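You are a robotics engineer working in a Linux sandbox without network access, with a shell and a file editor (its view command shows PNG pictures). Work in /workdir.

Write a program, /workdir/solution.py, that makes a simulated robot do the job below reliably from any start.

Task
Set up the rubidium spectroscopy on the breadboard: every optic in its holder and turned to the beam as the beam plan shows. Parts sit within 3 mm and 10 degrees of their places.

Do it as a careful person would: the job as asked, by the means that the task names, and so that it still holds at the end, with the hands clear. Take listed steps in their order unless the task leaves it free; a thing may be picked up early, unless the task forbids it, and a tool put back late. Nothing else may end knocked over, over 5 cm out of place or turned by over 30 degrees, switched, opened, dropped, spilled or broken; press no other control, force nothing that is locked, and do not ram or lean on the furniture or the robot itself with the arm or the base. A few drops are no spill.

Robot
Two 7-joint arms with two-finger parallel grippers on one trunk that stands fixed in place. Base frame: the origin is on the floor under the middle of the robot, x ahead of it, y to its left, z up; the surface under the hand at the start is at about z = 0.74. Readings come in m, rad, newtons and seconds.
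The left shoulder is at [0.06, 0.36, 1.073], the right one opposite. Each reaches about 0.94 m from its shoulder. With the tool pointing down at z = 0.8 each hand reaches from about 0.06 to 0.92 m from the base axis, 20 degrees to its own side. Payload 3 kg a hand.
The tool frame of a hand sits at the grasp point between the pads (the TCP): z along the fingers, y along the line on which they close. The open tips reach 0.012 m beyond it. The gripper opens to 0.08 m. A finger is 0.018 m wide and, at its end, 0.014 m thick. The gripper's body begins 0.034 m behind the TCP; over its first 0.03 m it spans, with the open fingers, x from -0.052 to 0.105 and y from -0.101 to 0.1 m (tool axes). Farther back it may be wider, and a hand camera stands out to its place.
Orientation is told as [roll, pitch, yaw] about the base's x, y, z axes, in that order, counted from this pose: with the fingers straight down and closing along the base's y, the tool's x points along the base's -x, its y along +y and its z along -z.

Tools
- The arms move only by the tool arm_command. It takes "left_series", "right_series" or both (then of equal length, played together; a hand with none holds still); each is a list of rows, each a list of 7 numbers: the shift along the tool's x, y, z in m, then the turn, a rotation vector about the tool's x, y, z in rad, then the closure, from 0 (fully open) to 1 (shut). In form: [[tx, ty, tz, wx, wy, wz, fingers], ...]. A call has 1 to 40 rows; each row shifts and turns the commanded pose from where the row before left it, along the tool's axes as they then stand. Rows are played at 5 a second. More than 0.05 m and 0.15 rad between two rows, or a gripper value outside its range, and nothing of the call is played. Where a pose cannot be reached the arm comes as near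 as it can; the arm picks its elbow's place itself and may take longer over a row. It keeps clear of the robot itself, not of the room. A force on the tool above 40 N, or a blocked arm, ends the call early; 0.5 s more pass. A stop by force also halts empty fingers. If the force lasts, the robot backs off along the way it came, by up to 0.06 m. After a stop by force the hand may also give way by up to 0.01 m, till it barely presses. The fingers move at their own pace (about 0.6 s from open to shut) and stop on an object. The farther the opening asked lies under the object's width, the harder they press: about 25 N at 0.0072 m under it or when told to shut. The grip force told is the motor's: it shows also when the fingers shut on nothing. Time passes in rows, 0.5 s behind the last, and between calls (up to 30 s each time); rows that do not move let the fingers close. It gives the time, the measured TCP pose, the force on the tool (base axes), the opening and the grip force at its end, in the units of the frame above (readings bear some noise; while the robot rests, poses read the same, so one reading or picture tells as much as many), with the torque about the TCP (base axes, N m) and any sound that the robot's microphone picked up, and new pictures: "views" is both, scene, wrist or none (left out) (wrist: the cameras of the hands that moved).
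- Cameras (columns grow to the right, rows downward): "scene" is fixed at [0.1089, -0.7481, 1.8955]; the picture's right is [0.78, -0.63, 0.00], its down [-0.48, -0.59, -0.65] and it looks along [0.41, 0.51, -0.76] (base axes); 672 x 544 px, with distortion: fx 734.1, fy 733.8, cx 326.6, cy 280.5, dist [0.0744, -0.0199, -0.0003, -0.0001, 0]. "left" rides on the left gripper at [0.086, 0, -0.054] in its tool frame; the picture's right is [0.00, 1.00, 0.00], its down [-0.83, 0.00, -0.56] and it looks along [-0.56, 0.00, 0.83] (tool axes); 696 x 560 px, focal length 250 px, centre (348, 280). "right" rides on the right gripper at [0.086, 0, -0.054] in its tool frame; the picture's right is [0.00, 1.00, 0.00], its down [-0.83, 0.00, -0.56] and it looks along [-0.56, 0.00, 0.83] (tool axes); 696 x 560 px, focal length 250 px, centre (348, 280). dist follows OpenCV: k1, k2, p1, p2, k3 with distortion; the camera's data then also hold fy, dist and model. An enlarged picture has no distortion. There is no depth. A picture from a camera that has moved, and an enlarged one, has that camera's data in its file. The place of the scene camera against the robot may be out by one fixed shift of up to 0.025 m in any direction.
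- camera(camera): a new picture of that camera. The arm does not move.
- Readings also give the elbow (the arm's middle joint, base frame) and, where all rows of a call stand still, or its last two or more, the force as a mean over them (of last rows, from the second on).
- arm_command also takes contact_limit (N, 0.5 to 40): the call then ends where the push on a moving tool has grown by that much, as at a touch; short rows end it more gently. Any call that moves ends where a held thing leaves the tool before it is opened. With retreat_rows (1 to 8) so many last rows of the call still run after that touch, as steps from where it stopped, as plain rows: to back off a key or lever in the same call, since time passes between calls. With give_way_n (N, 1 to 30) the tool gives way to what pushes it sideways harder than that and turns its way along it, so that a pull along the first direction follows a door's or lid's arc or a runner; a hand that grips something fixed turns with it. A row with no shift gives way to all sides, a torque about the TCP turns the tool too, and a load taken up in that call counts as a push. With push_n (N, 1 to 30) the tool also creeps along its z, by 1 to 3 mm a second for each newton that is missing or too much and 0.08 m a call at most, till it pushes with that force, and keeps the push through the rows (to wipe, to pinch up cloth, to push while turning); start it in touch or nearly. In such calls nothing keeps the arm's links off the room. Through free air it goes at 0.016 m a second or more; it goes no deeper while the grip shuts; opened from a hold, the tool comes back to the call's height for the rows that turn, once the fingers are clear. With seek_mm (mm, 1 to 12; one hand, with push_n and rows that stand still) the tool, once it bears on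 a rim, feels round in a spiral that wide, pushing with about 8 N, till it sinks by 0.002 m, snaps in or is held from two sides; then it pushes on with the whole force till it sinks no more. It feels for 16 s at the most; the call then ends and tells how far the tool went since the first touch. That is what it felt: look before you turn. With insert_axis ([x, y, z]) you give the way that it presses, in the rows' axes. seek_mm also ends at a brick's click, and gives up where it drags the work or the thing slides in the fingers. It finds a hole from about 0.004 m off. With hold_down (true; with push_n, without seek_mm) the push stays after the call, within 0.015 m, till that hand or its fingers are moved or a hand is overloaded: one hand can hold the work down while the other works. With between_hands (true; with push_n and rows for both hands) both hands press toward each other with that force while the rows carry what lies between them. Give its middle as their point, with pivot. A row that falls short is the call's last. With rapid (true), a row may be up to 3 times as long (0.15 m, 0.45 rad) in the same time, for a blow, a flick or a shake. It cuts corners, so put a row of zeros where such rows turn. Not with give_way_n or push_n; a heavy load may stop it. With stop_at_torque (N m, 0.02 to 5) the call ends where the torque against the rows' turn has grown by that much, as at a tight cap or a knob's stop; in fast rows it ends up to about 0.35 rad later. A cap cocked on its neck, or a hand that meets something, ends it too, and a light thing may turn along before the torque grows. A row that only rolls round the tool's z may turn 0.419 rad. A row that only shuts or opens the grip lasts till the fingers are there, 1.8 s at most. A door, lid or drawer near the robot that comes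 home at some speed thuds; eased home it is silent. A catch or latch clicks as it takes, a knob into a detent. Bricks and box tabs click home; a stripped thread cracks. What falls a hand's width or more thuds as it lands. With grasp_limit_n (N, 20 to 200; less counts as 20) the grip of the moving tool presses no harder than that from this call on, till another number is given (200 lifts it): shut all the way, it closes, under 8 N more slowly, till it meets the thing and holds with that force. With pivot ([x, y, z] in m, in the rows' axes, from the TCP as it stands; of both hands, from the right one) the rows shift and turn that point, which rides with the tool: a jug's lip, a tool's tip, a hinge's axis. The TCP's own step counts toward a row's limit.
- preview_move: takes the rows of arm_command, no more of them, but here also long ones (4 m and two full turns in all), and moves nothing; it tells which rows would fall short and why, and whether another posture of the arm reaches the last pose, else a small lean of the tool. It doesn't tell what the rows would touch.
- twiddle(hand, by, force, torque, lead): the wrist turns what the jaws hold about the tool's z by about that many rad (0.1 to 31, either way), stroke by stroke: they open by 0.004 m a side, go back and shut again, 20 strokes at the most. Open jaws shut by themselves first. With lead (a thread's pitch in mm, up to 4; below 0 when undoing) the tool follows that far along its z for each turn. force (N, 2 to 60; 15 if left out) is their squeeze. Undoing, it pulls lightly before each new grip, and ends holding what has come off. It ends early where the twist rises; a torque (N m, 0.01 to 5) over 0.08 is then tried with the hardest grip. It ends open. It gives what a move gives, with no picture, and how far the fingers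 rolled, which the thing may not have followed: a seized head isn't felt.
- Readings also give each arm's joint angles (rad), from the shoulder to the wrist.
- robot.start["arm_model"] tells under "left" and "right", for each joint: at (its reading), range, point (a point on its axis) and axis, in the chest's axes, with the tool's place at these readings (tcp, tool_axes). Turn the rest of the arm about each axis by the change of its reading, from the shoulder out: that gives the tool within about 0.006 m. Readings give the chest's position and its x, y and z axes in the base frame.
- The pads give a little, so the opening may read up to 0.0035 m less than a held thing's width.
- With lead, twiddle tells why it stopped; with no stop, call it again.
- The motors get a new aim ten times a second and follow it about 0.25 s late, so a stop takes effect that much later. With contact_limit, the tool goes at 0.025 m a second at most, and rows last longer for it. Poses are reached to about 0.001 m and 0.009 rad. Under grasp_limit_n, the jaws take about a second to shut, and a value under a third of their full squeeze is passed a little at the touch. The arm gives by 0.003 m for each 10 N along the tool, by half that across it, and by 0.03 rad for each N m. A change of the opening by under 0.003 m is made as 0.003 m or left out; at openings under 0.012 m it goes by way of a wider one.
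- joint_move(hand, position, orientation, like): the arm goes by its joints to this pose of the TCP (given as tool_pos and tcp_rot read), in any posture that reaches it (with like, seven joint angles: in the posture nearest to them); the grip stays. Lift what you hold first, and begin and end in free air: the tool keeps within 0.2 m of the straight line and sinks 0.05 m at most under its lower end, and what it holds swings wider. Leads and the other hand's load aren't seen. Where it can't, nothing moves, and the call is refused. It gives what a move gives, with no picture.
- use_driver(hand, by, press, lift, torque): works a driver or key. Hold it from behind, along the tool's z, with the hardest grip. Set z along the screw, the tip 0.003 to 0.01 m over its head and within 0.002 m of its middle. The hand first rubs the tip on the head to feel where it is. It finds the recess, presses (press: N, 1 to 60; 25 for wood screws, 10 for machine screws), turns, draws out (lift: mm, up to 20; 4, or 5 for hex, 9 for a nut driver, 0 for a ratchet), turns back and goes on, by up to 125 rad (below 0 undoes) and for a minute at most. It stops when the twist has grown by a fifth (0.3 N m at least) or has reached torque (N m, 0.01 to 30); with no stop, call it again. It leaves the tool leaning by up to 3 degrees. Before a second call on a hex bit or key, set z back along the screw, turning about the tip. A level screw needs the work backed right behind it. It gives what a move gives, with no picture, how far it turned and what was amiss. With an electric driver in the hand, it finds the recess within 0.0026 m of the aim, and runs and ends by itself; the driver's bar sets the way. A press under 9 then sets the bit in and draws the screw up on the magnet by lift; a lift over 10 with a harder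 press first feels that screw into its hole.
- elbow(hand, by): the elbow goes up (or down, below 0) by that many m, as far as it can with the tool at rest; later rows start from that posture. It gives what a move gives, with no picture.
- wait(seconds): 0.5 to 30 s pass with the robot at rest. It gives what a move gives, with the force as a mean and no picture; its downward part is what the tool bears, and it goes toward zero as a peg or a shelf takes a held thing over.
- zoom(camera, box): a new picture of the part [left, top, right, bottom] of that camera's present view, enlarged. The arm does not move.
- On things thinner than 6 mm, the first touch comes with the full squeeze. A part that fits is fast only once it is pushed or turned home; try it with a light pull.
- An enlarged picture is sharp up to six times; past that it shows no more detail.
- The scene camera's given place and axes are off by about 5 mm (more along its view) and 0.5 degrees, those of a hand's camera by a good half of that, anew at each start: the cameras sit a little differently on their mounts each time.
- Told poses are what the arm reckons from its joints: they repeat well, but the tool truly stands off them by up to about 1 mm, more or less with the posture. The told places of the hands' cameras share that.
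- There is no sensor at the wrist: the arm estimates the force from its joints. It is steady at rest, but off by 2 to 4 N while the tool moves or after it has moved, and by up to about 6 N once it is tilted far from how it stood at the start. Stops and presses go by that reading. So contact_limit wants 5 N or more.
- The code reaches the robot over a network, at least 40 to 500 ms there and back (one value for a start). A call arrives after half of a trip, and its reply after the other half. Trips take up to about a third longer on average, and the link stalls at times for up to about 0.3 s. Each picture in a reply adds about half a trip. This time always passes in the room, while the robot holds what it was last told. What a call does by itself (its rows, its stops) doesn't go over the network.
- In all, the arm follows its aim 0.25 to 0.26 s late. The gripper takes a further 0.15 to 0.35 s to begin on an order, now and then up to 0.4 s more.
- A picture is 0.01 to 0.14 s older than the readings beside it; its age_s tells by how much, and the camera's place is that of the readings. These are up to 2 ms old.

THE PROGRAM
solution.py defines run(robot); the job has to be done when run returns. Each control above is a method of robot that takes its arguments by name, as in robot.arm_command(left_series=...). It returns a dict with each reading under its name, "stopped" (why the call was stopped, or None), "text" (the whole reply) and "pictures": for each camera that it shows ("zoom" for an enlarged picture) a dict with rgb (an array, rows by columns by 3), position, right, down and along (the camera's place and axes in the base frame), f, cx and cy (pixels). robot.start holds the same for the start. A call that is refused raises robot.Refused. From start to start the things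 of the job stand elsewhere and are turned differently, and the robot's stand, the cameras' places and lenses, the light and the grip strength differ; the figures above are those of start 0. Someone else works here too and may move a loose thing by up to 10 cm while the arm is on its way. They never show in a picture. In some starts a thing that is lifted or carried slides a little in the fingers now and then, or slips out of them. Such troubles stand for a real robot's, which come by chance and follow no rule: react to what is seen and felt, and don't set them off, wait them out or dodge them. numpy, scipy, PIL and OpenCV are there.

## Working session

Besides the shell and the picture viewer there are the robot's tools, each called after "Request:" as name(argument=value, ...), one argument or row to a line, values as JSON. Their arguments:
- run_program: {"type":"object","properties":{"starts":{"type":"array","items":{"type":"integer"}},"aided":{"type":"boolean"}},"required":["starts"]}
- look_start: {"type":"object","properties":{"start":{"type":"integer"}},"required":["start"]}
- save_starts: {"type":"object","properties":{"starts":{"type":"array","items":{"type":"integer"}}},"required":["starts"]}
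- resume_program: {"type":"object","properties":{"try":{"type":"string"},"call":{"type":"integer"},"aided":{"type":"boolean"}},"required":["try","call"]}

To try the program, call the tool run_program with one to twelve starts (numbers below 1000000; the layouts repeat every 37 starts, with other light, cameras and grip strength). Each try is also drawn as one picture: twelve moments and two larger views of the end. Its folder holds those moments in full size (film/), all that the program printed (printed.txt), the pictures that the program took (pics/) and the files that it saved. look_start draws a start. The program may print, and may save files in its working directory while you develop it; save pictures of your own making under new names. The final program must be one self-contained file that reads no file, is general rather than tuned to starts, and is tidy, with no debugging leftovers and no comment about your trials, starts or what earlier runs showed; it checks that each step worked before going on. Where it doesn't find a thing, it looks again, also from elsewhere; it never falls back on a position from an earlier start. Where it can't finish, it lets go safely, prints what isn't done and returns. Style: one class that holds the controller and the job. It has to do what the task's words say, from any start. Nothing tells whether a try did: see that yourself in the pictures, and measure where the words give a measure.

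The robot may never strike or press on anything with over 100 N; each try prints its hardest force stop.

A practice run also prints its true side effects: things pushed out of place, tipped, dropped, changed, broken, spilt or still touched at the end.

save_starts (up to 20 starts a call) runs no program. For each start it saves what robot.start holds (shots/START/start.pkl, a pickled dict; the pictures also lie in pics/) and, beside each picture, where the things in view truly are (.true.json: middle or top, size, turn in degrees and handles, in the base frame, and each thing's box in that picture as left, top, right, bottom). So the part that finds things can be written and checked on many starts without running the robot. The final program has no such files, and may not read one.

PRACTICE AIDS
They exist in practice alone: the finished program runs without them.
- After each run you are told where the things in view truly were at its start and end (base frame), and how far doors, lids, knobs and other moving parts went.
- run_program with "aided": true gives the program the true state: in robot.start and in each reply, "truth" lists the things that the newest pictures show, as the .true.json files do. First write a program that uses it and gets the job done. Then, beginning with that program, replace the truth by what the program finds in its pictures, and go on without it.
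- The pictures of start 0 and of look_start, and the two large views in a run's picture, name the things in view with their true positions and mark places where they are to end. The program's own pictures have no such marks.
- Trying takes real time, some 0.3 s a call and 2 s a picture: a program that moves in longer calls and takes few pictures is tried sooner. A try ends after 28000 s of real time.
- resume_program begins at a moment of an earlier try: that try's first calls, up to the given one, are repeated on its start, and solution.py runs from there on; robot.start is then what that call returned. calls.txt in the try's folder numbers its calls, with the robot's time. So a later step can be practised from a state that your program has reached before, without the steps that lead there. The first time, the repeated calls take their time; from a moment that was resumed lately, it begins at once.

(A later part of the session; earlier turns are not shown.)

```bash
cd /workdir && cat src/a_geometry.py src/b_models.py
```

```text
"""Sets up the rubidium spectroscopy on the breadboard.

The hand cameras find the board, the stands, the cards and the fourteen optics by matching solid models to the
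pictures. Each optic is then measured from close by, taken with a grasp that clears its neighbours, measured again in
the fingers, lowered into its holder and checked. Lengths are in metres unless a table says millimetres.
"""
from functools import lru_cache, partial
from itertools import islice, product
from types import SimpleNamespace as Record

import cv2
import numpy as np
from scipy.ndimage import maximum_filter
from scipy.optimize import least_squares, linear_sum_assignment
from scipy.spatial import ConvexHull
from scipy.spatial.transform import Rotation

MM = 0.001
X, Y, Z = np.eye(3)


# ---------------------------------------------------------------- poses and solids

def length(vectors):
    return np.linalg.norm(vectors, axis=-1)


def unit(vectors):
    return vectors / np.maximum(length(vectors), 1e-12)[..., None]


def turn(vectors):
    """Rotation matrices from rotation vectors."""
    vectors = np.asarray(vectors, float)
    return Rotation.from_rotvec(vectors.reshape(-1, 3)).as_matrix().reshape(*vectors.shape, 3)


def turn_of(matrices):
    return Rotation.from_matrix(matrices.reshape(-1, 3, 3)).as_rotvec().reshape(matrices.shape[:-1])


def about(axis, degrees):
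    return turn(np.radians(degrees)[..., None] * axis)


def swing(start, end):
    """The least rotation that takes one direction to another."""
    axis = np.cross(start, end)
    if length(axis) < 1e-6:
        axis = np.cross(start, [0.36, 0.48, 0.8])
    return turn(unit(axis) * np.arctan2(length(np.cross(start, end)), start @ end))


def frame(position=(0, 0, 0), axes=np.eye(3)):
    position = np.asarray(position, float)
    pose = np.zeros(np.broadcast_shapes(position.shape[:-1], axes.shape[:-2]) + (4, 4))
    pose[..., :3, :3], pose[..., :3, 3], pose[..., 3, 3] = axes, position, 1
    return pose


def place(pose):
    return pose[..., :3, 3]


def axes_of(pose):
    return pose[..., :3, :3]


def inverse(pose):
    back = np.swapaxes(axes_of(pose), -1, -2)
    return frame(-(back @ place(pose)[..., None])[..., 0], back)


def carry(pose, points):
    """Points moved by a pose, or by each of several poses."""
    shift = place(pose) if pose.ndim == 2 or np.ndim(points) == 1 else place(pose)[..., None, :]
    return points @ np.swapaxes(axes_of(pose), -1, -2) + shift


def nudged(pose, change, pivot):
    """A pose shifted by change[:3] and turned by change[3:] about a pivot."""
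    return frame(pivot + change[..., :3], turn(change[..., 3:])) @ frame(-pivot) @ pose


def nearest(things, other, count):
    return sorted(things, key=lambda thing: length(place(thing.pose) - place(other.pose)))[:count]


def evenly(weights, count):
    """Indices spread over a list in proportion to its weights."""
    total = np.cumsum(weights + 1e-15)
    return np.searchsorted(total, (np.arange(count) + 0.5) / count * total[-1])


def solid(corners, tone):
    """A convex solid, from its corners in millimetres, with samples of its edges and of its skin."""
    hull = ConvexHull(np.asarray(corners, float) * MM)
    corners, normals = hull.points, hull.equations[:, :3]
    edges = []
    for face, triangle in enumerate(hull.simplices):
        for side, other in enumerate(hull.neighbors[face]):
            if other > face and normals[face] @ normals[other] < 0.9999:
                a, b = corners[np.delete(triangle, side)]
                count = int(np.clip(np.ceil(length(b - a) / 0.003), 1, 40))
                rest = [*unit(b - a), *normals[face], *normals[other], length(b - a) / count]
                edges += [[*(a + (b - a) * (step + 0.5) / count), *rest] for step in range(count)]
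    triangles = corners[hull.simplices]
    count = int(np.clip(hull.area / 0.003 ** 2, 12, 1000))
    faces = evenly(length(np.cross(triangles[:, 1] - triangles[:, 0], triangles[:, 2] - triangles[:, 0])), count)
    blend = np.random.default_rng(0).dirichlet(np.ones(3), count)
    skin = np.c_[np.einsum('ni,nij->nj', blend, triangles[faces]), normals[faces], np.full(count, hull.area / count)]
    planes = hull.equations[np.unique(hull.equations.round(5) + 0.0, axis=0, return_index=True)[1]]
    return Record(corners=corners, planes=planes, edges=np.array(edges), skin=skin, volume=hull.volume, tone=tone)


def box(centre, size, tone, chamfer=0.0):
    signs = np.array(list(product((-1, 1), repeat=3)))
    halves = np.array(size) / 2 - chamfer * (1 - np.eye(3)[:3 if chamfer else 1])
    return solid(np.concatenate([signs * half for half in halves]) + centre, tone)


def rod(centre, axis, diameter, span, tone, sides=24):
    angles = (np.arange(sides) + 0.5) * 2 * np.pi / sides
    rim = (np.outer(np.cos(angles), np.roll(axis, 1)) + np.outer(np.sin(angles), np.roll(axis, 2))) * diameter / 2
    return solid(np.concatenate([rim + axis * span / 2, rim - axis * span / 2]) + centre, tone)


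def shape(*solids):
    """Several solids as one rigid body; centre is that of its mass, head that of its first solid."""
    most = max(len(s.planes) for s in solids)
    corners = np.concatenate([s.corners for s in solids])
    centre = np.average([s.corners.mean(0) for s in solids], 0, [s.volume for s in solids])
    return Record(solids=solids, corners=corners, centre=centre, head=solids[0].corners.mean(0),
                  radius=length(corners - centre).max(),
                  planes=np.array([np.resize(s.planes, (most, 4)) for s in solids]),
                  tones=np.array([s.tone for s in solids]),
                  edges=np.concatenate([s.edges for s in solids]),
                  edge_owner=np.concatenate([np.full(len(s.edges), k) for k, s in enumerate(solids)]),
                  skin=np.concatenate([s.skin for s in solids]),
                  skin_owner=np.concatenate([np.full(len(s.skin), k) for k, s in enumerate(solids)]))


def hidden(body, points, owners, eye):
    """Which points of a body are hidden from the eye by its other solids."""
    start = body.planes[..., :3] @ points.T + body.planes[..., 3:]
    end = (body.planes[..., :3] @ eye + body.planes[..., 3])[..., None]
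    with np.errstate(divide='ignore', invalid='ignore'):
        at = start / (start - end)
    enter = np.where(start > 0, np.where(end > 0, 1, at), 0).max(1)
    leave = np.where((start <= 0) & (end > 0), at, 1).min(1)
    blocked = (leave - enter > 2e-3) & (body.tones != 'glass')[:, None]
    blocked[owners, np.arange(len(points))] = False
    return blocked.any(0)


def outline(body, eye, most=300):
    """The visible edges of a body: points, the directions across them, and which of them are silhouettes."""
    edges = body.edges
    ray = eye - edges[:, :3]
    first, second = (ray * edges[:, 6:9]).sum(1) > 0, (ray * edges[:, 9:12]).sum(1) > 0
    rim = first != second
    crease = first & second & ((edges[:, 6:9] * edges[:, 9:12]).sum(1) < 0.8)
    keep = np.flatnonzero(rim | crease)
    if len(keep) > 1:
        keep = keep[np.unique(evenly(edges[keep, 12] * length(np.cross(edges[keep, 3:6], unit(ray[keep]))), most))]
    keep = keep[~hidden(body, edges[keep, :3], body.edge_owner[keep], eye)]
    across = unit(np.cross(edges[keep, 3:6], ray[keep]))
    across *= np.sign((across * (edges[keep, 6:9] + edges[keep, 9:12])).sum(1))[:, None]
    return edges[keep, :3], across, rim[keep]


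# ---------------------------------------------------------------- the things on the bench (millimetres)

POST = rod((0, 0, 19), Z, 12.6, 38, 'steel')


def ring(tone, diameter, *more):
    return shape(rod((0, 0, 57), Y, diameter, 12, tone, 32), rod((0, 0, 57), Y, 24, 12.6, 'steel'), POST, *more)


def cradle(x, y, axis_height, floor):
    """The two forks and end stops that carry the cell."""
    solids = []
    for side in (-1, 1):
        for shift, size, top in (((0, 27), (34, 8), -12.5), ((-15, 27), (4, 8), -0.5), ((15, 27), (4, 8), -0.5),
                                 ((0, 37.5), (16, 3), -6.5)):
            height = axis_height + top - floor
            solids.append(box((x + shift[0], y + side * shift[1], floor + height / 2), (*size, height), 'silver'))
    return solids


# An optic's frame: origin under its post, z up, its front towards -y. The cell lies along x.
SHAPES = {
    'collimator': shape(box((0, 0, 55), (30, 14, 34), 'red', 1.8), rod((0, -17.4, 57), Y, 16, 20.8, 'brass'),
                        rod((0, 12.4, 57), Y, 7.5, 10.8, 'steel', 8), POST),
    'iris': ring('silver', 38, rod((0, 0, 57), Y, 9, 13, 'black', 12), rod((0, 0, 80), Z, 3.5, 8, 'steel', 8)),
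    'mirror': shape(box((0, 3.9, 57), (38, 10, 38), 'black', 1.8), box((0, -5.7, 57), (36, 6.6, 36), 'black', 1.3),
                    rod((0, -9.4, 57), Y, 29, 1, 'steel'),
                    *[rod((-s, 20.4, 57 + s), Y, 12.5, 7.4, 'steel', 10) for s in (-12, 12)],
                    *[rod((-s, 13, 57 + s), Y, 5, 8, 'brass', 8) for s in (-12, 12)], POST),
    'dump': shape(rod((0, 4, 57.3), Y, 22, 24, 'grey'), rod((0, -10, 57.3), Y, 21.6, 3.6, 'steel'),
                  *[rod((0, y, 57.3), Y, 27, 2, 'grey') for y in (1, 6, 11)],
                  box((0, 0, 43), (12, 12, 10), 'grey'), POST),
    'blue waveplate': ring('blue', 37.4),
    'yellow waveplate': ring('yellow', 37.4),
    'lens': ring('green', 37.6),
    'cube': shape(box((0, 0, 42), (34, 34, 8), 'teal', 1.8), box((0, 0, 56.3), (20, 20, 20.6), 'glass'),
                  solid([[s + t, s - t, z] for s in (-9.6, 9.6) for t in (-1, 1) for z in (66.2, 66.8)], 'black'),
                  POST),
    'cell': shape(*[rod((x, 0, 0), X, 25, 14.4, 'copper') for x in (-27.2, 27.2)],
                  rod((0, 0, 0), X, 24.6, 40, 'glass')),
    'filter': shape(box((0, 0, 56), (36, 10, 36), 'purple', 1.8), box((0, 0, 56), (24, 10.6, 24), 'black'), POST),
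    'photodiode': shape(box((0, 4, 58.3), (32, 24, 40.6), 'orange', 2.8), rod((0, -12.2, 57), Y, 22, 8.6, 'steel'),
                        rod((0, 6, 84), Z, 9.4, 11, 'steel', 12), POST),
}
ROUND_HEADS = ('iris', 'blue waveplate', 'yellow waveplate', 'lens', 'dump')
TWO_WAYS = ('iris', 'blue waveplate', 'yellow waveplate', 'lens', 'cube', 'cell', 'filter')

# The beam plan in the leaflet's order: optic, place on the board (x away from the robot, y left), turn in degrees.
PLAN = (('collimator', 95, 0, 180), ('iris', 95, 115, 0), ('mirror', 95, 185, -45), ('dump', 55, 65, -90),
        ('mirror', 0, 185, 45), ('blue waveplate', 0, 125, 0), ('cube', 0, 65, 90), ('cell', 0, -8, 90),
        ('yellow waveplate', 0, -80, 0), ('filter', 0, -130, 0), ('mirror', 0, -185, 180),
        ('mirror', -78, 65, 45), ('lens', -78, -20, 0), ('photodiode', -78, -105, 180))
BEAM_LINES = (((95, 0), (95, 185)), ((95, 185), (0, 185)), ((0, 185), (0, -185)),
              ((55, 65), (-78, 65)), ((-78, 65), (-78, -105)))
HOLES = np.array([[(i - 4.5) * 25, (j - 8.5) * 25, 0] for i in range(10) for j in range(18)
                  if not (i in (0, 9) and j in (0, 17))]) * MM

TABLE_TOP, BOARD_TOP = 0.740, 0.753
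TABLE = shape(box((145, 0, -23), (700, 1220, 20), 'table'))
BOARD = shape(box((0, 0, -6.5), (260, 450, 13), 'board'), *cradle(0, -8, 63, 0),
              *[rod((x, y, z / 2), Z, diameter, z, 'black', 16) for kind, x, y, _ in PLAN if kind != 'cell'
                for diameter, z in ((25, 30), (31, 5))])
SOCKETS = {1: [*product((-114, -38, 38), (-36, 36)), (114, 36)], -1: [*product((-114, -38, 38), (-36, 36))]}
STANDS = {side: shape(box((0, 0, 5.5), (290, 132, 11), 'white'), *(cradle(110, 0, 31, 11) if side < 0 else ()),
                      *[rod((x, y, 21), Z, 22, 20, 'silver', 16) for x, y in SOCKETS[side]]) for side in SOCKETS}
SEATS = {'holder': shape(rod((0, 0, 9), Z, 25, 30, 'black'), rod((0, 0, -3.5), Z, 31, 5, 'black')),
         'socket': shape(rod((0, 0, 10), Z, 22, 20, 'silver')),
         'cradle': shape(*[solid(one.corners[:, [1, 0, 2]] / MM, one.tone) for one in cradle(0, 0, 0, -63)])}
CARD = shape(solid([(x, y, z) for x, z in ((0, 0), (140, 265), (188, 0)) for y in (-210, 210)], 'card'))
# Flattens a card onto the lower part of its front face.
CARD_FACE = np.array([[0, 0, 0.21, 0], [0, 1, 0, 0], [0, 0, 0.4, 0], [0, 0, 0, 1]])

# Colours against the board's grey: log brightness, log red over green, log blue over green.
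TONES = {'red': (-0.8, 0.87, 0.0), 'orange': (-0.6, 0.53, -0.55), 'copper': (-0.5, 0.38, -0.3),
         'brass': (-0.6, 0.18, -0.45), 'yellow': (-0.4, 0.14, -0.9), 'green': (-0.7, -0.64, -0.4),
         'teal': (-0.3, -0.62, 0.05), 'blue': (-0.5, -0.38, 0.66), 'purple': (-0.6, 0.34, 0.66),
         'black': (-1.35, -0.02, 0.08), 'grey': (-0.7, -0.02, 0.06), 'steel': (-0.7, -0.05, 0.12),
         'silver': (0.0, -0.03, 0.06), 'table': (-0.03, -0.21, 0.19), 'board': (0.1, 0.0, 0.0),
         'white': (0.35, -0.01, -0.02), 'card': (0.3, 0.03, -0.02)}
```

```bash
cd /workdir && cat src/c_vision.py
```

```text
# ---------------------------------------------------------------- pictures

def project(view, points):
    """Pixels and depths of base-frame points in a view."""
    local = (points - place(view.pose)) @ axes_of(view.pose)
    depth = np.maximum(local[..., 2], 1e-3)
    return local[..., :2] / depth[..., None] * view.f + view.centre, depth


def sample(image, pixels, border=0.0):
    flat = pixels.reshape(-1, 2).astype(np.float32)
    grid = np.resize(flat, (len(flat) // 1024 + 1, 1024, 2))
    values = cv2.remap(image, grid, None, cv2.INTER_LINEAR, borderValue=(border,) * 4)
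    return values.reshape(-1, *image.shape[2:])[:len(flat)].reshape(pixels.shape[:-1] + image.shape[2:])


def blur(image, sigma):
    return cv2.GaussianBlur(image, (0, 0), sigma)


def paint(canvas, view, pose, solids, value):
    """Draws solids into a canvas of the view's size."""
    for one in solids:
        pixels, depth = project(view, carry(pose, one.corners))
        if depth.min() < 0.01:
            pixels, depth = project(view, carry(pose, np.r_[one.corners, one.edges[:, :3], one.skin[:, :3]]))
        if (depth >= 0.01).sum() > 2:
            cv2.fillConvexPoly(canvas, cv2.convexHull(pixels[depth >= 0.01].round().astype(np.int32)), value)


def develop(picture, mount, blockers):
    """A view from a picture; blockers are the poses and solids of the hand that hides some of it."""
    left, _, right = np.linalg.svd(np.array([picture['right'], picture['down'], picture['along']]).T)
    told = frame(picture['position'], left @ right)
    rgb = picture['rgb'].astype(np.float32)
    view = Record(told=told, pose=told @ mount, f=picture['f'], centre=np.array([picture['cx'], picture['cy']]) - 0.5,
                  log=blur(np.log(rgb + 14), 0.9), shade=None)
    covered = np.zeros(rgb.shape[:2], np.uint8)
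    for pose, solids in blockers:
        paint(covered, view, pose, solids, 1)
    view.open = 1 - cv2.dilate(covered, np.ones((int(view.f / 20),) * 2, np.uint8))
    return view


def shades(view):
    red, green, blue = cv2.split(view.log)
    return np.dstack([(red + green + blue) / 3, red - green, blue - green])


def likeness(shade, tone):
    """How well each pixel agrees with a colour, from 0 to 1."""
    bright, *chroma = TONES[tone]
    strength = np.hypot(*chroma)
    way = np.array(chroma) / strength if strength > 0.25 else np.array([-0.5, 0.87])
    spreads = {'steel': 0.6, 'black': 0.35, 'grey': 0.3, 'silver': 0.35}.get(tone, 0.55), \
        0.11 + 0.2 * strength, 0.06 + 0.1 * strength
    basis = np.array([[1, 0, 0], [0, *way], [0, -way[1], way[0]]]) / np.array(spreads)[:, None]
    apart = cv2.transform(shade, np.c_[basis, -basis @ TONES[tone]])
    if tone == 'black':
        apart[..., 0] = np.maximum(apart[..., 0], 0)
    return np.exp(-0.5 * cv2.transform(apart * apart, np.ones((1, 3))))


def explain(view, fixtures):
    """Works out a view's colours and where it shows nothing but the bare table, board, stands or cards."""
    floors = ('table', 'board', 'white', 'card')
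    label = np.full(view.open.shape, len(floors) + 1, np.uint8)
    for thing in fixtures:
        plate, face = thing.body.solids[0], CARD_FACE
        if thing.body is not CARD:
            face = frame(Z * plate.corners[:, 2].max()) @ np.diag([1, 1, 0, 1])
        paint(label, view, thing.pose, [plate], 0)
        paint(label, view, thing.pose @ face, [plate], 1 + floors.index(plate.tone))
    for thing in fixtures:
        paint(label, view, thing.pose, thing.body.solids[1:], 0)
    view.clear = cv2.erode(view.open * (label > 0), np.ones((3, 3), np.uint8))
    label[label > len(floors)] = 0
    view.bare = cv2.erode(view.open * (label > 0), np.ones((3, 3), np.uint8))
    apart = shades(view) - np.array([(0, 0, 0)] + [TONES[floor] for floor in floors], np.float32)[label]
    seen = apart[::4, ::4][(view.bare * (label < 4))[::4, ::4] > 0]
    light = np.median(seen, 0) if len(seen) > 20 else np.median(apart[::4, ::4], (0, 1))
    view.shade = shades(view) - light
    apart -= light
    small, local = apart[::4, ::4], np.zeros_like(apart[::4, ::4])
    for _ in range(3):
        weight = view.bare[::4, ::4] / (1 + (((small - local) / np.float32([0.25, 0.06, 0.07])) ** 2).sum(2)) ** 2
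        for floor in range(1, len(floors) + 1):
            own = (label[::4, ::4] == floor)
            share = (weight * own).astype(np.float32)
            sigma = view.f / 50
            local[own] = (blur(small * share[..., None], sigma) / (blur(share, sigma) + 0.003)[..., None])[own]
    apart -= np.repeat(np.repeat(local, 4, 0), 4, 1)[:len(label), :label.shape[1]]
    apart /= np.float32([0.28, 0.06, 0.07])
    view.plain = np.exp(-0.5 * cv2.transform(apart * apart, np.ones((1, 3))))


def evidence(view, kind, others):
    """Maps of how far each pixel speaks for each of an optic's colours, with the other optics masked out."""
    clear = view.clear.copy()
    for other in others:
        paint(clear, view, other.pose, other.body.solids, 0)
    clear = cv2.erode(clear, np.ones((2, 2), np.uint8)).astype(np.float32)
    bare, maps = clear * view.bare, []
    for tone in palette(kind):
        like, vivid = likeness(view.shade, tone), np.hypot(*TONES[tone][1:]) > 0.3 and tone != 'brass'
        maps.append(bare * (like - view.plain - 0.05 * float(vivid)) / (like + view.plain + 0.1))
    return Record(pose=view.pose, f=view.f, centre=view.centre, log=view.log, open=view.open, clear=clear, bare=bare,
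                  maps=np.array(maps))


def shows(view, point, margin=0.015):
    """Is a point in the picture, with some room round it, and not behind the hand?"""
    across = axes_of(view.pose).T[:2]
    pixels, depth = project(view, point + margin * np.r_[[[0, 0, 0]], across, -across])
    return depth[0] > 0.03 and sample(view.open, pixels).sum() >= 4


def best_views(views, point, most=6):
    near = [view for view in views if shows(view, point)]
    return sorted(near, key=lambda view: length(place(view.pose) - point) / view.f)[:most]


# ---------------------------------------------------------------- matching models to pictures

SIGHTS = unit(np.array([[np.cos(2.4 * k), np.sin(2.4 * k), np.tan(np.arcsin((k + 0.5) / 100 - 1))]
                        for k in range(200)]))


def palette(kind):
    return sorted(set(SHAPES[kind].tones) - {'glass'})


@lru_cache(None)
def aspects(kind):
    """An optic's visible skin and outline as seen along each of SIGHTS."""
    body, table = SHAPES[kind], []
    skin, owner = (rows[body.tones[body.skin_owner] != 'glass'] for rows in (body.skin, body.skin_owner))
    for sight in SIGHTS:
        eye = body.centre + 0.25 * sight
        area = skin[:, 6] * np.maximum((skin[:, 3:6] * unit(eye - skin[:, :3])).sum(1), 0)
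        front = area > 0
        area[front] *= ~hidden(body, skin[front, :3], owner[front], eye)
        spots = evenly(area, 60)
        points, across, rim = outline(body, eye, 200)
        edges = evenly(rim + 0.3, 60)
        table.append((skin[spots, :3], np.searchsorted(palette(kind), body.tones[owner[spots]]), area.sum(),
                      points[edges], across[edges]))
    spots, tones, area, points, across = map(np.array, zip(*table))
    return Record(spots=spots, tones=tones, area=area / area.mean(), points=points, across=across)


@lru_cache(None)
def resting_ways(kind):
    """The poses, other than upright, in which an optic can lie on a flat top, with its head over the origin."""
    body = SHAPES[kind]
    hull = ConvexHull(body.corners)
    gaps = -(hull.equations[:, :3] @ body.centre + hull.equations[:, 3])
    feet = body.centre + hull.equations[:, :3] * gaps[:, None]
    stable = np.flatnonzero((feet @ hull.equations[:, :3].T + hull.equations[:, 3]).max(1) < 1e-5)
    downs, ways = [] if kind == 'cell' else [-Z], []
    for face in stable[np.argsort(gaps[stable])]:
        down = hull.equations[face, :3]
        twins = [down, down * (-1, -1, 1)] if kind in TWO_WAYS else [down]
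        if all(twin @ other < 0.85 for twin in twins for other in downs):
            downs.append(down)
            ways.append(frame(Z * (gaps[face] - down @ (body.head - body.centre)), swing(down, -Z)) @ frame(-body.head))
    return np.array(ways[:1 if kind == 'cell' else 6])


def rate(kind, poses, clues, reach, excuse=0.7):
    """How well an optic in each pose agrees with the pictures' colours and edges; what can't be seen is excused."""
    seen, total, weight = aspects(kind), np.zeros(len(poses)), 0.0
    for clue in clues:
        eye = carry(inverse(poses), place(clue.pose)) - SHAPES[kind].centre
        sight = (eye @ SIGHTS.T).argmax(1)
        size = np.array(clue.open.shape[::-1])
        pixels = project(clue, carry(poses, seen.spots[sight]))[0].round().astype(int).clip(0, size - 1)
        column, row = np.moveaxis(pixels, -1, 0)
        inside = (row > 0) & (column > 0) & (row < size[1] - 1) & (column < size[0] - 1)
        colour = (clue.maps[seen.tones[sight], row, column] * inside).mean(1) * np.sqrt(seen.area[sight])
        inner, outer = (project(clue, carry(poses, seen.points[sight] + side * reach * seen.across[sight]))[0]
                        for side in (-1, 1))
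        step = ((sample(clue.log, inner) - sample(clue.log, outer)) ** 2).sum(2)
        clear = sample(clue.clear, inner) * sample(clue.open, outer)
        edge = (clear * (step / (step + 0.08) - 0.3)).mean(1) / 0.7
        unseen = 1 - (clear + clue.bare[row, column] * inside).mean(1) / 2
        sharpness = min(clue.f / length(eye).mean(), 1500.0)
        total = total + sharpness * (colour + edge) / 2
        weight = weight + sharpness * (1 - excuse * unseen)
    return total / (weight + 500)


def edges_near(view, pixels, normals, spread):
    """How far the picture's edges lie from the pixels along their normals, and how sure that is."""
    reach = int(np.ceil(2.5 * np.median(spread))) + 2
    steps = np.arange(-reach, reach + 1.0)
    profile = sample(view.log, pixels[:, None] + normals[:, None] * steps[:, None], np.nan)
    slope = np.nan_to_num(length(profile[:, 2:] - profile[:, :-2]))
    before, here, after = slope[:, :-2], slope[:, 1:-1], slope[:, 2:]
    peak = (here > before) & (here >= after)
    at = steps[2:-2] + peak * 0.5 * (before - after) / np.minimum(before - 2 * here + after, -1e-6)
    weight = peak * here ** 2 / (here ** 2 + 0.15 ** 2) * np.exp(-0.5 * (at / spread[:, None]) ** 2)
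    total = weight.sum(1)
    return (weight * at).sum(1) / (total + 1e-9), total / (total + 0.3) * sample(view.open, pixels)


def refine(body, pose, views, slack, scales=(2, 2, 1.2, 1.2, 0.7, 0.7, 0.4, 0.4), axes=np.eye(3)):
    """Pulls a body's outline onto the edges in the views. Slack: how far it may shift and turn along the axes."""
    change, pivot, fitted, support = np.zeros(6), carry(pose, body.centre), pose, 0.0
    spring = np.kron(np.eye(2), axes) / np.array(slack)
    for scale in scales:
        stiffness = spring @ spring.T
        pull, trust = -stiffness @ change, []
        for view in views:
            points, across, rim = outline(body, carry(inverse(fitted), place(view.pose)))
            if not len(points):
                continue
            points, across = carry(fitted, points), across @ axes_of(fitted).T
            pixels, depth = project(view, points)
            stride = (project(view, points + across * 1e-4)[0] - pixels) / 1e-4
            offset, sure = edges_near(view, pixels, unit(stride), np.clip(scale * MM * view.f / depth, 0.8, 25))
            sure *= depth > 0.02
            trust.append(sure[sample(view.open, pixels) > 0])
            lever = np.c_[across, np.cross(points - pivot - change[:3], across)]
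            weight = sure * np.where(rim, 0.2, 0.1) / (scale * MM + depth / view.f) ** 2
            stiffness += lever.T @ (lever * weight[:, None])
            pull += lever.T @ (weight * offset / np.maximum(length(stride), 1))
        change += 1.3 * np.linalg.solve(stiffness, pull)
        fitted, trust = nudged(pose, change, pivot), np.concatenate([[0.0], *trust])
        support = trust.mean()
    return fitted, support


def grid_over(xs, ys, z):
    return np.stack(np.broadcast_arrays(xs[:, None], ys, z), -1)


def top_view(views, images, points, least=0.5):
    """The mean of the views' images at the given points."""
    total = count = 0.0
    for view, image in zip(views, images):
        pixels = project(view, points)[0]
        seen = sample(view.open, pixels)
        total, count = total + sample(image, pixels) * seen, count + seen
    return (total / (count + least)).astype(np.float32)


def best_match(picture, points, stencil, turns):
    """The place and turn at which a stencil (x, y and weight of each of its points) best matches a top view."""
    cell, found = length(points[1, 0] - points[0, 0]), []
    half = int(length(stencil[:, :2]).max() / cell) + 1
    for degrees in turns:
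        kernel = np.zeros((2 * half + 1,) * 2, np.float32)
        cells = (stencil[:, :2] @ about(Z, degrees)[:2, :2].T / cell).round().astype(int) + half
        np.add.at(kernel, tuple(cells.T), stencil[:, 2] / np.abs(stencil[:, 2]).sum())
        match = cv2.filter2D(picture, -1, kernel, borderType=cv2.BORDER_CONSTANT)
        found.append((match.max(), degrees, np.unravel_index(match.argmax(), match.shape)))
    score, degrees, index = max(found)
    return frame(points[index], about(Z, degrees)), score


def find_board(views):
    """The board's pose, from the red beam lines drawn on it."""
    points = grid_over(np.arange(0.25, 1.1, 0.002), np.arange(-0.6, 0.6, 0.002), BOARD_TOP)
    redness = [np.clip(view.log[..., 0] - view.log[..., 1:].max(2), 0, 0.4) for view in views]
    red = top_view(views, redness, points)
    lines = np.concatenate([np.linspace(a, b, int(length(np.subtract(a, b)))) for a, b in BEAM_LINES]) * MM
    return best_match(blur(red, 1.5) - blur(red, 5), points, np.c_[lines, np.ones(len(lines))], range(-20, 21))


def find_holes(view, board, reach):
    """The board's threaded holes that a view shows clearly, with their pixels; reach is in millimetres."""
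    pixels, depth = project(view, carry(board, HOLES))
    steep = np.abs(unit(carry(board, HOLES) - place(view.pose))[:, 2])
    clear = (sample(cv2.erode(view.open, np.ones((31, 31), np.uint8), borderValue=0), pixels) > 0)
    half, inner = 2 * reach + 16, 2 * reach
    steps = np.arange(-half, half + 1) * MM / 2
    circle = length(np.moveaxis(np.mgrid[-15:16, -15:16], 0, -1)).round() == 14
    grey, found = view.log.mean(2), []
    for hole in HOLES[clear & (view.f / depth * steep > 500)]:
        patch = sample(grey, project(view, carry(board, hole + grid_over(steps, steps, 0.0)))[0])
        dark = blur(patch, 6) - blur(patch, 2.4)
        i, j = np.add(np.unravel_index(dark[16:-16, 16:-16].argmax(), (2 * inner + 1,) * 2), 16)
        if max(abs(i - half), abs(j - half)) < inner and dark[i, j] > 0.08 \
                and patch[i - 15:i + 16, j - 15:j + 16][circle].std() < 0.11:
            fine = [0.5 * (a - c) / (a - 2 * b + c) for a, b, c in (dark[i - 1:i + 2, j], dark[i, j - 1:j + 2])]
            spot = hole + np.r_[np.add(fine, (i, j)) - half, 0] * MM / 2
            found.append([*hole, *project(view, carry(board, spot))[0]])
    return np.array(found).reshape(-1, 5)


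def calibrate(views, board):
    """Corrects the board's pose and the cameras' mounts until the holes agree in all views."""
    def unpack(values):
        mounts = {side: frame(six[:3], turn(six[3:])) for side, six in ((1, values[:6]), (-1, values[6:12]))}
        for view in views:
            view.pose = view.told @ mounts[view.side]
        return board @ frame([*values[12:14], 0], turn(Z * values[14])), mounts

    def misses(values):
        pose, rows = unpack(values)[0], []
        for view, holes in sightings:
            pixels, depth = project(view, carry(pose, holes[:, :3]))
            rows.append(((pixels - holes[:, 3:]) * depth[:, None] / view.f / MM).ravel())
        return np.concatenate(rows + [values[:12] / 0.008])

    values = np.zeros(15)
    for reach in (11, 7, 4):
        pose = unpack(values)[0]
        sightings = [(view, find_holes(view, pose, reach)) for view in views]
        values = least_squares(misses, values, loss='soft_l1', f_scale=0.3, x_scale=0.001).x
    agreeing = (length(misses(values)[:-12].reshape(-1, 2)) < 1).sum()
    return *unpack(values), agreeing


def outline_stencil(inside, outside):
    """A stencil that is positive in one rectangle and negative in the rest of another (x0, x1, y0, y1)."""
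    x, y = np.mgrid[outside[0]:outside[1]:0.002, outside[2]:outside[3]:0.002].reshape(2, -1)
    within = (x > inside[0]) & (x < inside[1]) & (y > inside[2]) & (y < inside[3])
    return np.c_[x, y, np.where(within, 1 / within.sum(), -1 / (~within).sum())]


def find_furniture(views, board):
    """The stands beside the board and the cards behind it."""
    table = Record(body=TABLE, pose=board)
    for view in views:
        explain(view, [table, Record(body=BOARD, pose=board)])
    whiteness = [np.clip((view.shade[..., 1] + 0.16) / 0.1, 0, 1) * np.clip(view.shade[..., 0] / 0.4 + 1, 0, 1)
                 for view in views]
    found = []
    for side in (1, -1):
        searches = ((STANDS[side], 0.011, (-0.3, 0.25), (0.23, 0.6), (-0.145, 0.145, -0.066, 0.066),
                     (-0.16, 0.16, -0.081, 0.081), range(-40, 41, 2)),
                    (CARD, 0.0, (0.14, 0.5), (-0.1, 0.6), (0, 0.03, -0.21, 0.21),
                     (-0.02, 0.03, -0.23, 0.23), range(-20, 21, 2)))
        for body, height, xs, ys, inside, outside, turns in searches:
            points = place(board) * (1, 1, 0) + grid_over(np.arange(*xs, 0.003), np.sort(side * np.arange(*ys, 0.003)),
                                                          TABLE_TOP + height)
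            pose, score = best_match(top_view(views, whiteness, points, 0.01), points,
                                     outline_stencil(inside, outside), turns)
            pose, _ = refine(body, frame(-Z * height) @ pose, views, (0.02, 0.02, 1e-4, 1e-3, 1e-3, 0.1),
                             (4, 4, 3, 3, 2, 2, 1, 1))
            found.append(Record(body=body, pose=pose, side=side, score=score))
    return found


def top_under(things, points, first_only=False):
    """The height of the highest solid under each point; with first_only, of the plates alone."""
    heights = np.full(len(points), TABLE_TOP)
    for thing in things:
        local = carry(inverse(thing.pose), points)
        for one in thing.body.solids[:1 if first_only else None]:
            low, high = one.corners.min(0), one.corners.max(0)
            over = ((local[:, :2] > low[:2]) & (local[:, :2] < high[:2])).all(1)
            heights[over] = np.maximum(heights[over], thing.pose[2, 3] + high[2])
    return heights


def peaks(score, count):
    found = np.argwhere((score == maximum_filter(score, 7)) & (score > 0.04))
    return found[np.argsort(-score[tuple(found.T)])[:count]]


def hot_spots(kind, clues, xs, ys, count, cards):
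    """The places before the cards where the pictures show most of an optic's head, or of a colourless one's post."""
    tone = 'steel' if kind == 'iris' else SHAPES[kind].tones[0]
    images = [blur(np.maximum(clue.maps[palette(kind).index(tone)], 0), clue.f / 70) for clue in clues]
    levels = np.arange(0.752, 0.815, 0.012)
    volume = np.array([top_view(clues, images, grid_over(xs, ys, z), 1.0) * (above(cards, grid_over(xs, ys, z)) > 0)
                       for z in levels])
    spots = [(xs[i], ys[j], levels[volume[:, i, j].argmax()]) for i, j in peaks(volume.max(0), count)]
    if kind == 'iris':
        spots += [(xs[i], ys[j], 0.8) for i, j in peaks(np.sort(volume, 0)[1:4].mean(0), count)]
    return np.array(spots).reshape(-1, 3)


def improve(kind, pose, clues, spread, reach):
    """A random search for a better pose near the given one."""
    random, spread = np.random.default_rng(0), np.array(spread)
    for shrink in (1, 0.8, 0.6, 0.4):
        changes = random.normal(size=(120, 6)) * spread * shrink
        pivot = carry(pose, SHAPES[kind].centre)
        scores = rate(kind, nudged(pose, changes, pivot), clues, reach)
        pose = nudged(pose, changes[np.argsort(-scores)[:6]].mean(0), pivot)
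    return pose


def unrolled(kind, pose):
    """The pose itself; for the cell, whose roll means nothing, the pose with its z on top."""
    if kind != 'cell':
        return pose
    side = unit(np.cross(Z, pose[:3, 0]))
    return frame(place(pose), np.c_[pose[:3, 0], side, np.cross(pose[:3, 0], side)])


def rolled(kind, pose, degrees):
    """An optic turned about the axis of its head."""
    return pose @ frame(SHAPES[kind].head, about(Y, degrees)) @ frame(-SHAPES[kind].head)


def line_contrast(pose, clues):
    """How clearly the views show the dark line across the top of the cube in a pose."""
    strip = grid_over(np.arange(-12, 12.1), np.arange(-5, 5.1, 0.5), 66.6) @ about(Z, -45) * MM
    total = 0.0
    for clue in clues:
        pixels = project(clue, carry(pose, strip))[0]
        profile = sample(clue.open, pixels).min(1) @ sample(clue.log, pixels).mean(2) / len(strip)
        total += (np.minimum(profile[:-12], profile[12:]) - profile[6:-6]).max()
    return total


def settle(kind, pose, clues):
    """The best fit near a pose, as a sighting with its score and the share of its outline that edges support."""
    upright = kind != 'cell' and pose[2, 2] > 0.995
    slack = (0.005, 0.005, 0.001, 0.01, 0.01, 0.3) if upright else (0.005, 0.005, 0.005, 0.2, 0.2, 0.3)
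    pose, support = refine(SHAPES[kind], pose, clues, slack)
    if kind != 'cell' and not upright:
        poses = rolled(kind, pose, np.arange(0, 360, 3 if kind in ROUND_HEADS else 90))
        pose, support = refine(SHAPES[kind], poses[rate(kind, poses, clues, 0.0013, 0).argmax()], clues, slack)
    quarter = pose @ frame(axes=about(Z, 90))
    if kind == 'cube' and line_contrast(quarter, clues) > line_contrast(pose, clues) + 0.2:
        pose, support = refine(SHAPES[kind], quarter, clues, slack)
    pose = unrolled(kind, pose)
    return Record(kind=kind, body=SHAPES[kind], pose=pose, support=support,
                  score=rate(kind, pose[None], clues, 0.0013)[0])


def resolve(kind, pose, clues):
    """The best fit near a pose or near one that looks much the same: back to front, or with the post elsewhere."""
    best = settle(kind, pose, clues)
    poses = [] if kind in TWO_WAYS else [best.pose @ frame(axes=about(Z, 180))]
    if kind not in ('cell', *ROUND_HEADS) and pose[2, 2] < 0.99:
        poses += list(rolled(kind, pose, [90, 180, 270]))
    for other in (settle(kind, one, clues) for one in poses):
        if other.score + other.support > best.score + best.support + 0.04:
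            best = other
    return best


def misfit(body, pose, things, seats):
    """How much speaks against a pose outside any seat: the body is sunk in other things, or it rests on nothing."""
    if pose[2, 2] > 0.99 and any(length(place(seat.pose) - place(pose)) < 0.003 for seat in seats):
        return 0.0
    points = carry(pose, body.skin[::2, :3])
    inside = points[:, 2] < TABLE_TOP - 0.003
    for thing in things:
        if length(carry(thing.pose, thing.body.centre) - carry(pose, body.centre)) < body.radius + thing.body.radius:
            local, planes = carry(inverse(thing.pose), points).T, thing.body.planes
            inside |= ((planes[..., :3] @ local + planes[..., 3:]).max(1) < -0.002).any(0)
    return 2 * inside.mean() + 15 * max((points[:, 2] - top_under(things, points)).min(), 0)


def usual_poses(kind, plates, seats, spot, steps):
    """Groups of poses of an optic with its head near a spot, standing, seated or lying, each with its spread."""
    body, groups = SHAPES[kind], []
    points = spot + grid_over(steps, steps, 0.0).reshape(-1, 3)
    points[:, 2] = top_under(plates, points, True)
    turns = frame(axes=about(Z, np.arange(0, 360, 20)))
    for height in np.unique(points[:, 2].round(4)):
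        level = frame(np.c_[points[:, :2], np.full(len(points), height)])
        if kind != 'cell' and spot[2] > 0.77:
            groups.append((level[:, None] @ turns @ frame(-body.head * (1, 1, 0)), (0.002, 0.002, 0, 0, 0, 0.15)))
    for seat in seats:
        near = length((place(seat.pose) - spot)[:2]) < 0.015 + length(body.head[:2])
        if near and (seat.kind == 'cell') == (kind == 'cell'):
            groups.append((seat.pose @ turns, (0.0005, 0.0005, 0, 0, 0, 0.15)))
    if spot[2] < 0.795:
        groups += [(frame(points[::2])[:, None] @ turns @ way, (0.003, 0.003, 0.003, 0.12, 0.12, 0.15))
                   for way in resting_ways(kind)]
    return groups


def odd_poses(kind, spot, steps):
    """Poses of an optic that has fallen and leans on something, with its head near a spot."""
    turns = frame(axes=Rotation.random(400, random_state=0).as_matrix()) @ frame(-SHAPES[kind].head)
    return [(frame(spot + shift) @ turns, (0.003, 0.003, 0.003, 0.18, 0.18, 0.18))
            for shift in product(0.7 * steps[::2], repeat=3)]


def guesses_among(kind, groups, clues):
    """The likeliest pose of each group, and the likeliest that is turned otherwise."""
    found = []
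    for poses, spread in groups:
        poses = poses.reshape(-1, 4, 4)
        scores = rate(kind, poses, clues, 0.003)
        apart = length(turn_of(axes_of(poses) @ axes_of(poses[scores.argmax()]).T)) > 1
        found += [Record(score=scores[index], pose=poses[index], spread=spread)
                  for index in (scores.argmax(), np.where(apart, scores, -1).argmax())]
    return found


def best_sighting(kind, spots, clues, things, seats, poses_at):
    """The best fit that can be had from the poses near any of the spots; its pose is None if there is none."""
    body, best, steps = SHAPES[kind], Record(score=0.1, pose=None), np.arange(-8, 9, 4) * MM
    for tries in (8, 4):
        guesses = [guess for spot in spots if best_views(clues, spot)
                   for guess in guesses_among(kind, poses_at(spot, steps), best_views(clues, spot, 5))]
        guesses.sort(key=lambda guess: -guess.score)
        for guess in guesses[:tries]:
            near = best_views(clues, carry(guess.pose, body.head))
            if guess.score > 0.5 * guesses[0].score and near:
                sighting = settle(kind, improve(kind, guess.pose, near, guess.spread, 0.002), near)
                sighting.score -= misfit(body, sighting.pose, things, seats)
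                best = max(best, sighting, key=lambda one: one.score)
        if best.pose is None:
            break
        spots, steps = [carry(best.pose, body.head)], steps / 2
    return best


def search(kind, spots, clues, fixtures, others, seats, strict):
    """The best sighting of an optic near any of the spots, or None; unless strict, also a faint or a leaning one."""
    plates, things = [thing for thing in fixtures if thing.body is not CARD], [*fixtures, *others]
    best = best_sighting(kind, spots, clues, things, seats, partial(usual_poses, kind, plates, seats))
    faint = best.score < 0.33
    if (not strict) if faint else best.pose[2, 2] < 0.99:
        spots = spots[:4] if faint else [carry(best.pose, best.body.head)]
        odd = best_sighting(kind, spots, clues, things, seats, partial(odd_poses, kind))
        if odd.score > max(best.score + 0.03, 0.25):
            return odd
    return best if best.score > (0.33 if strict else 0.2) else None
```

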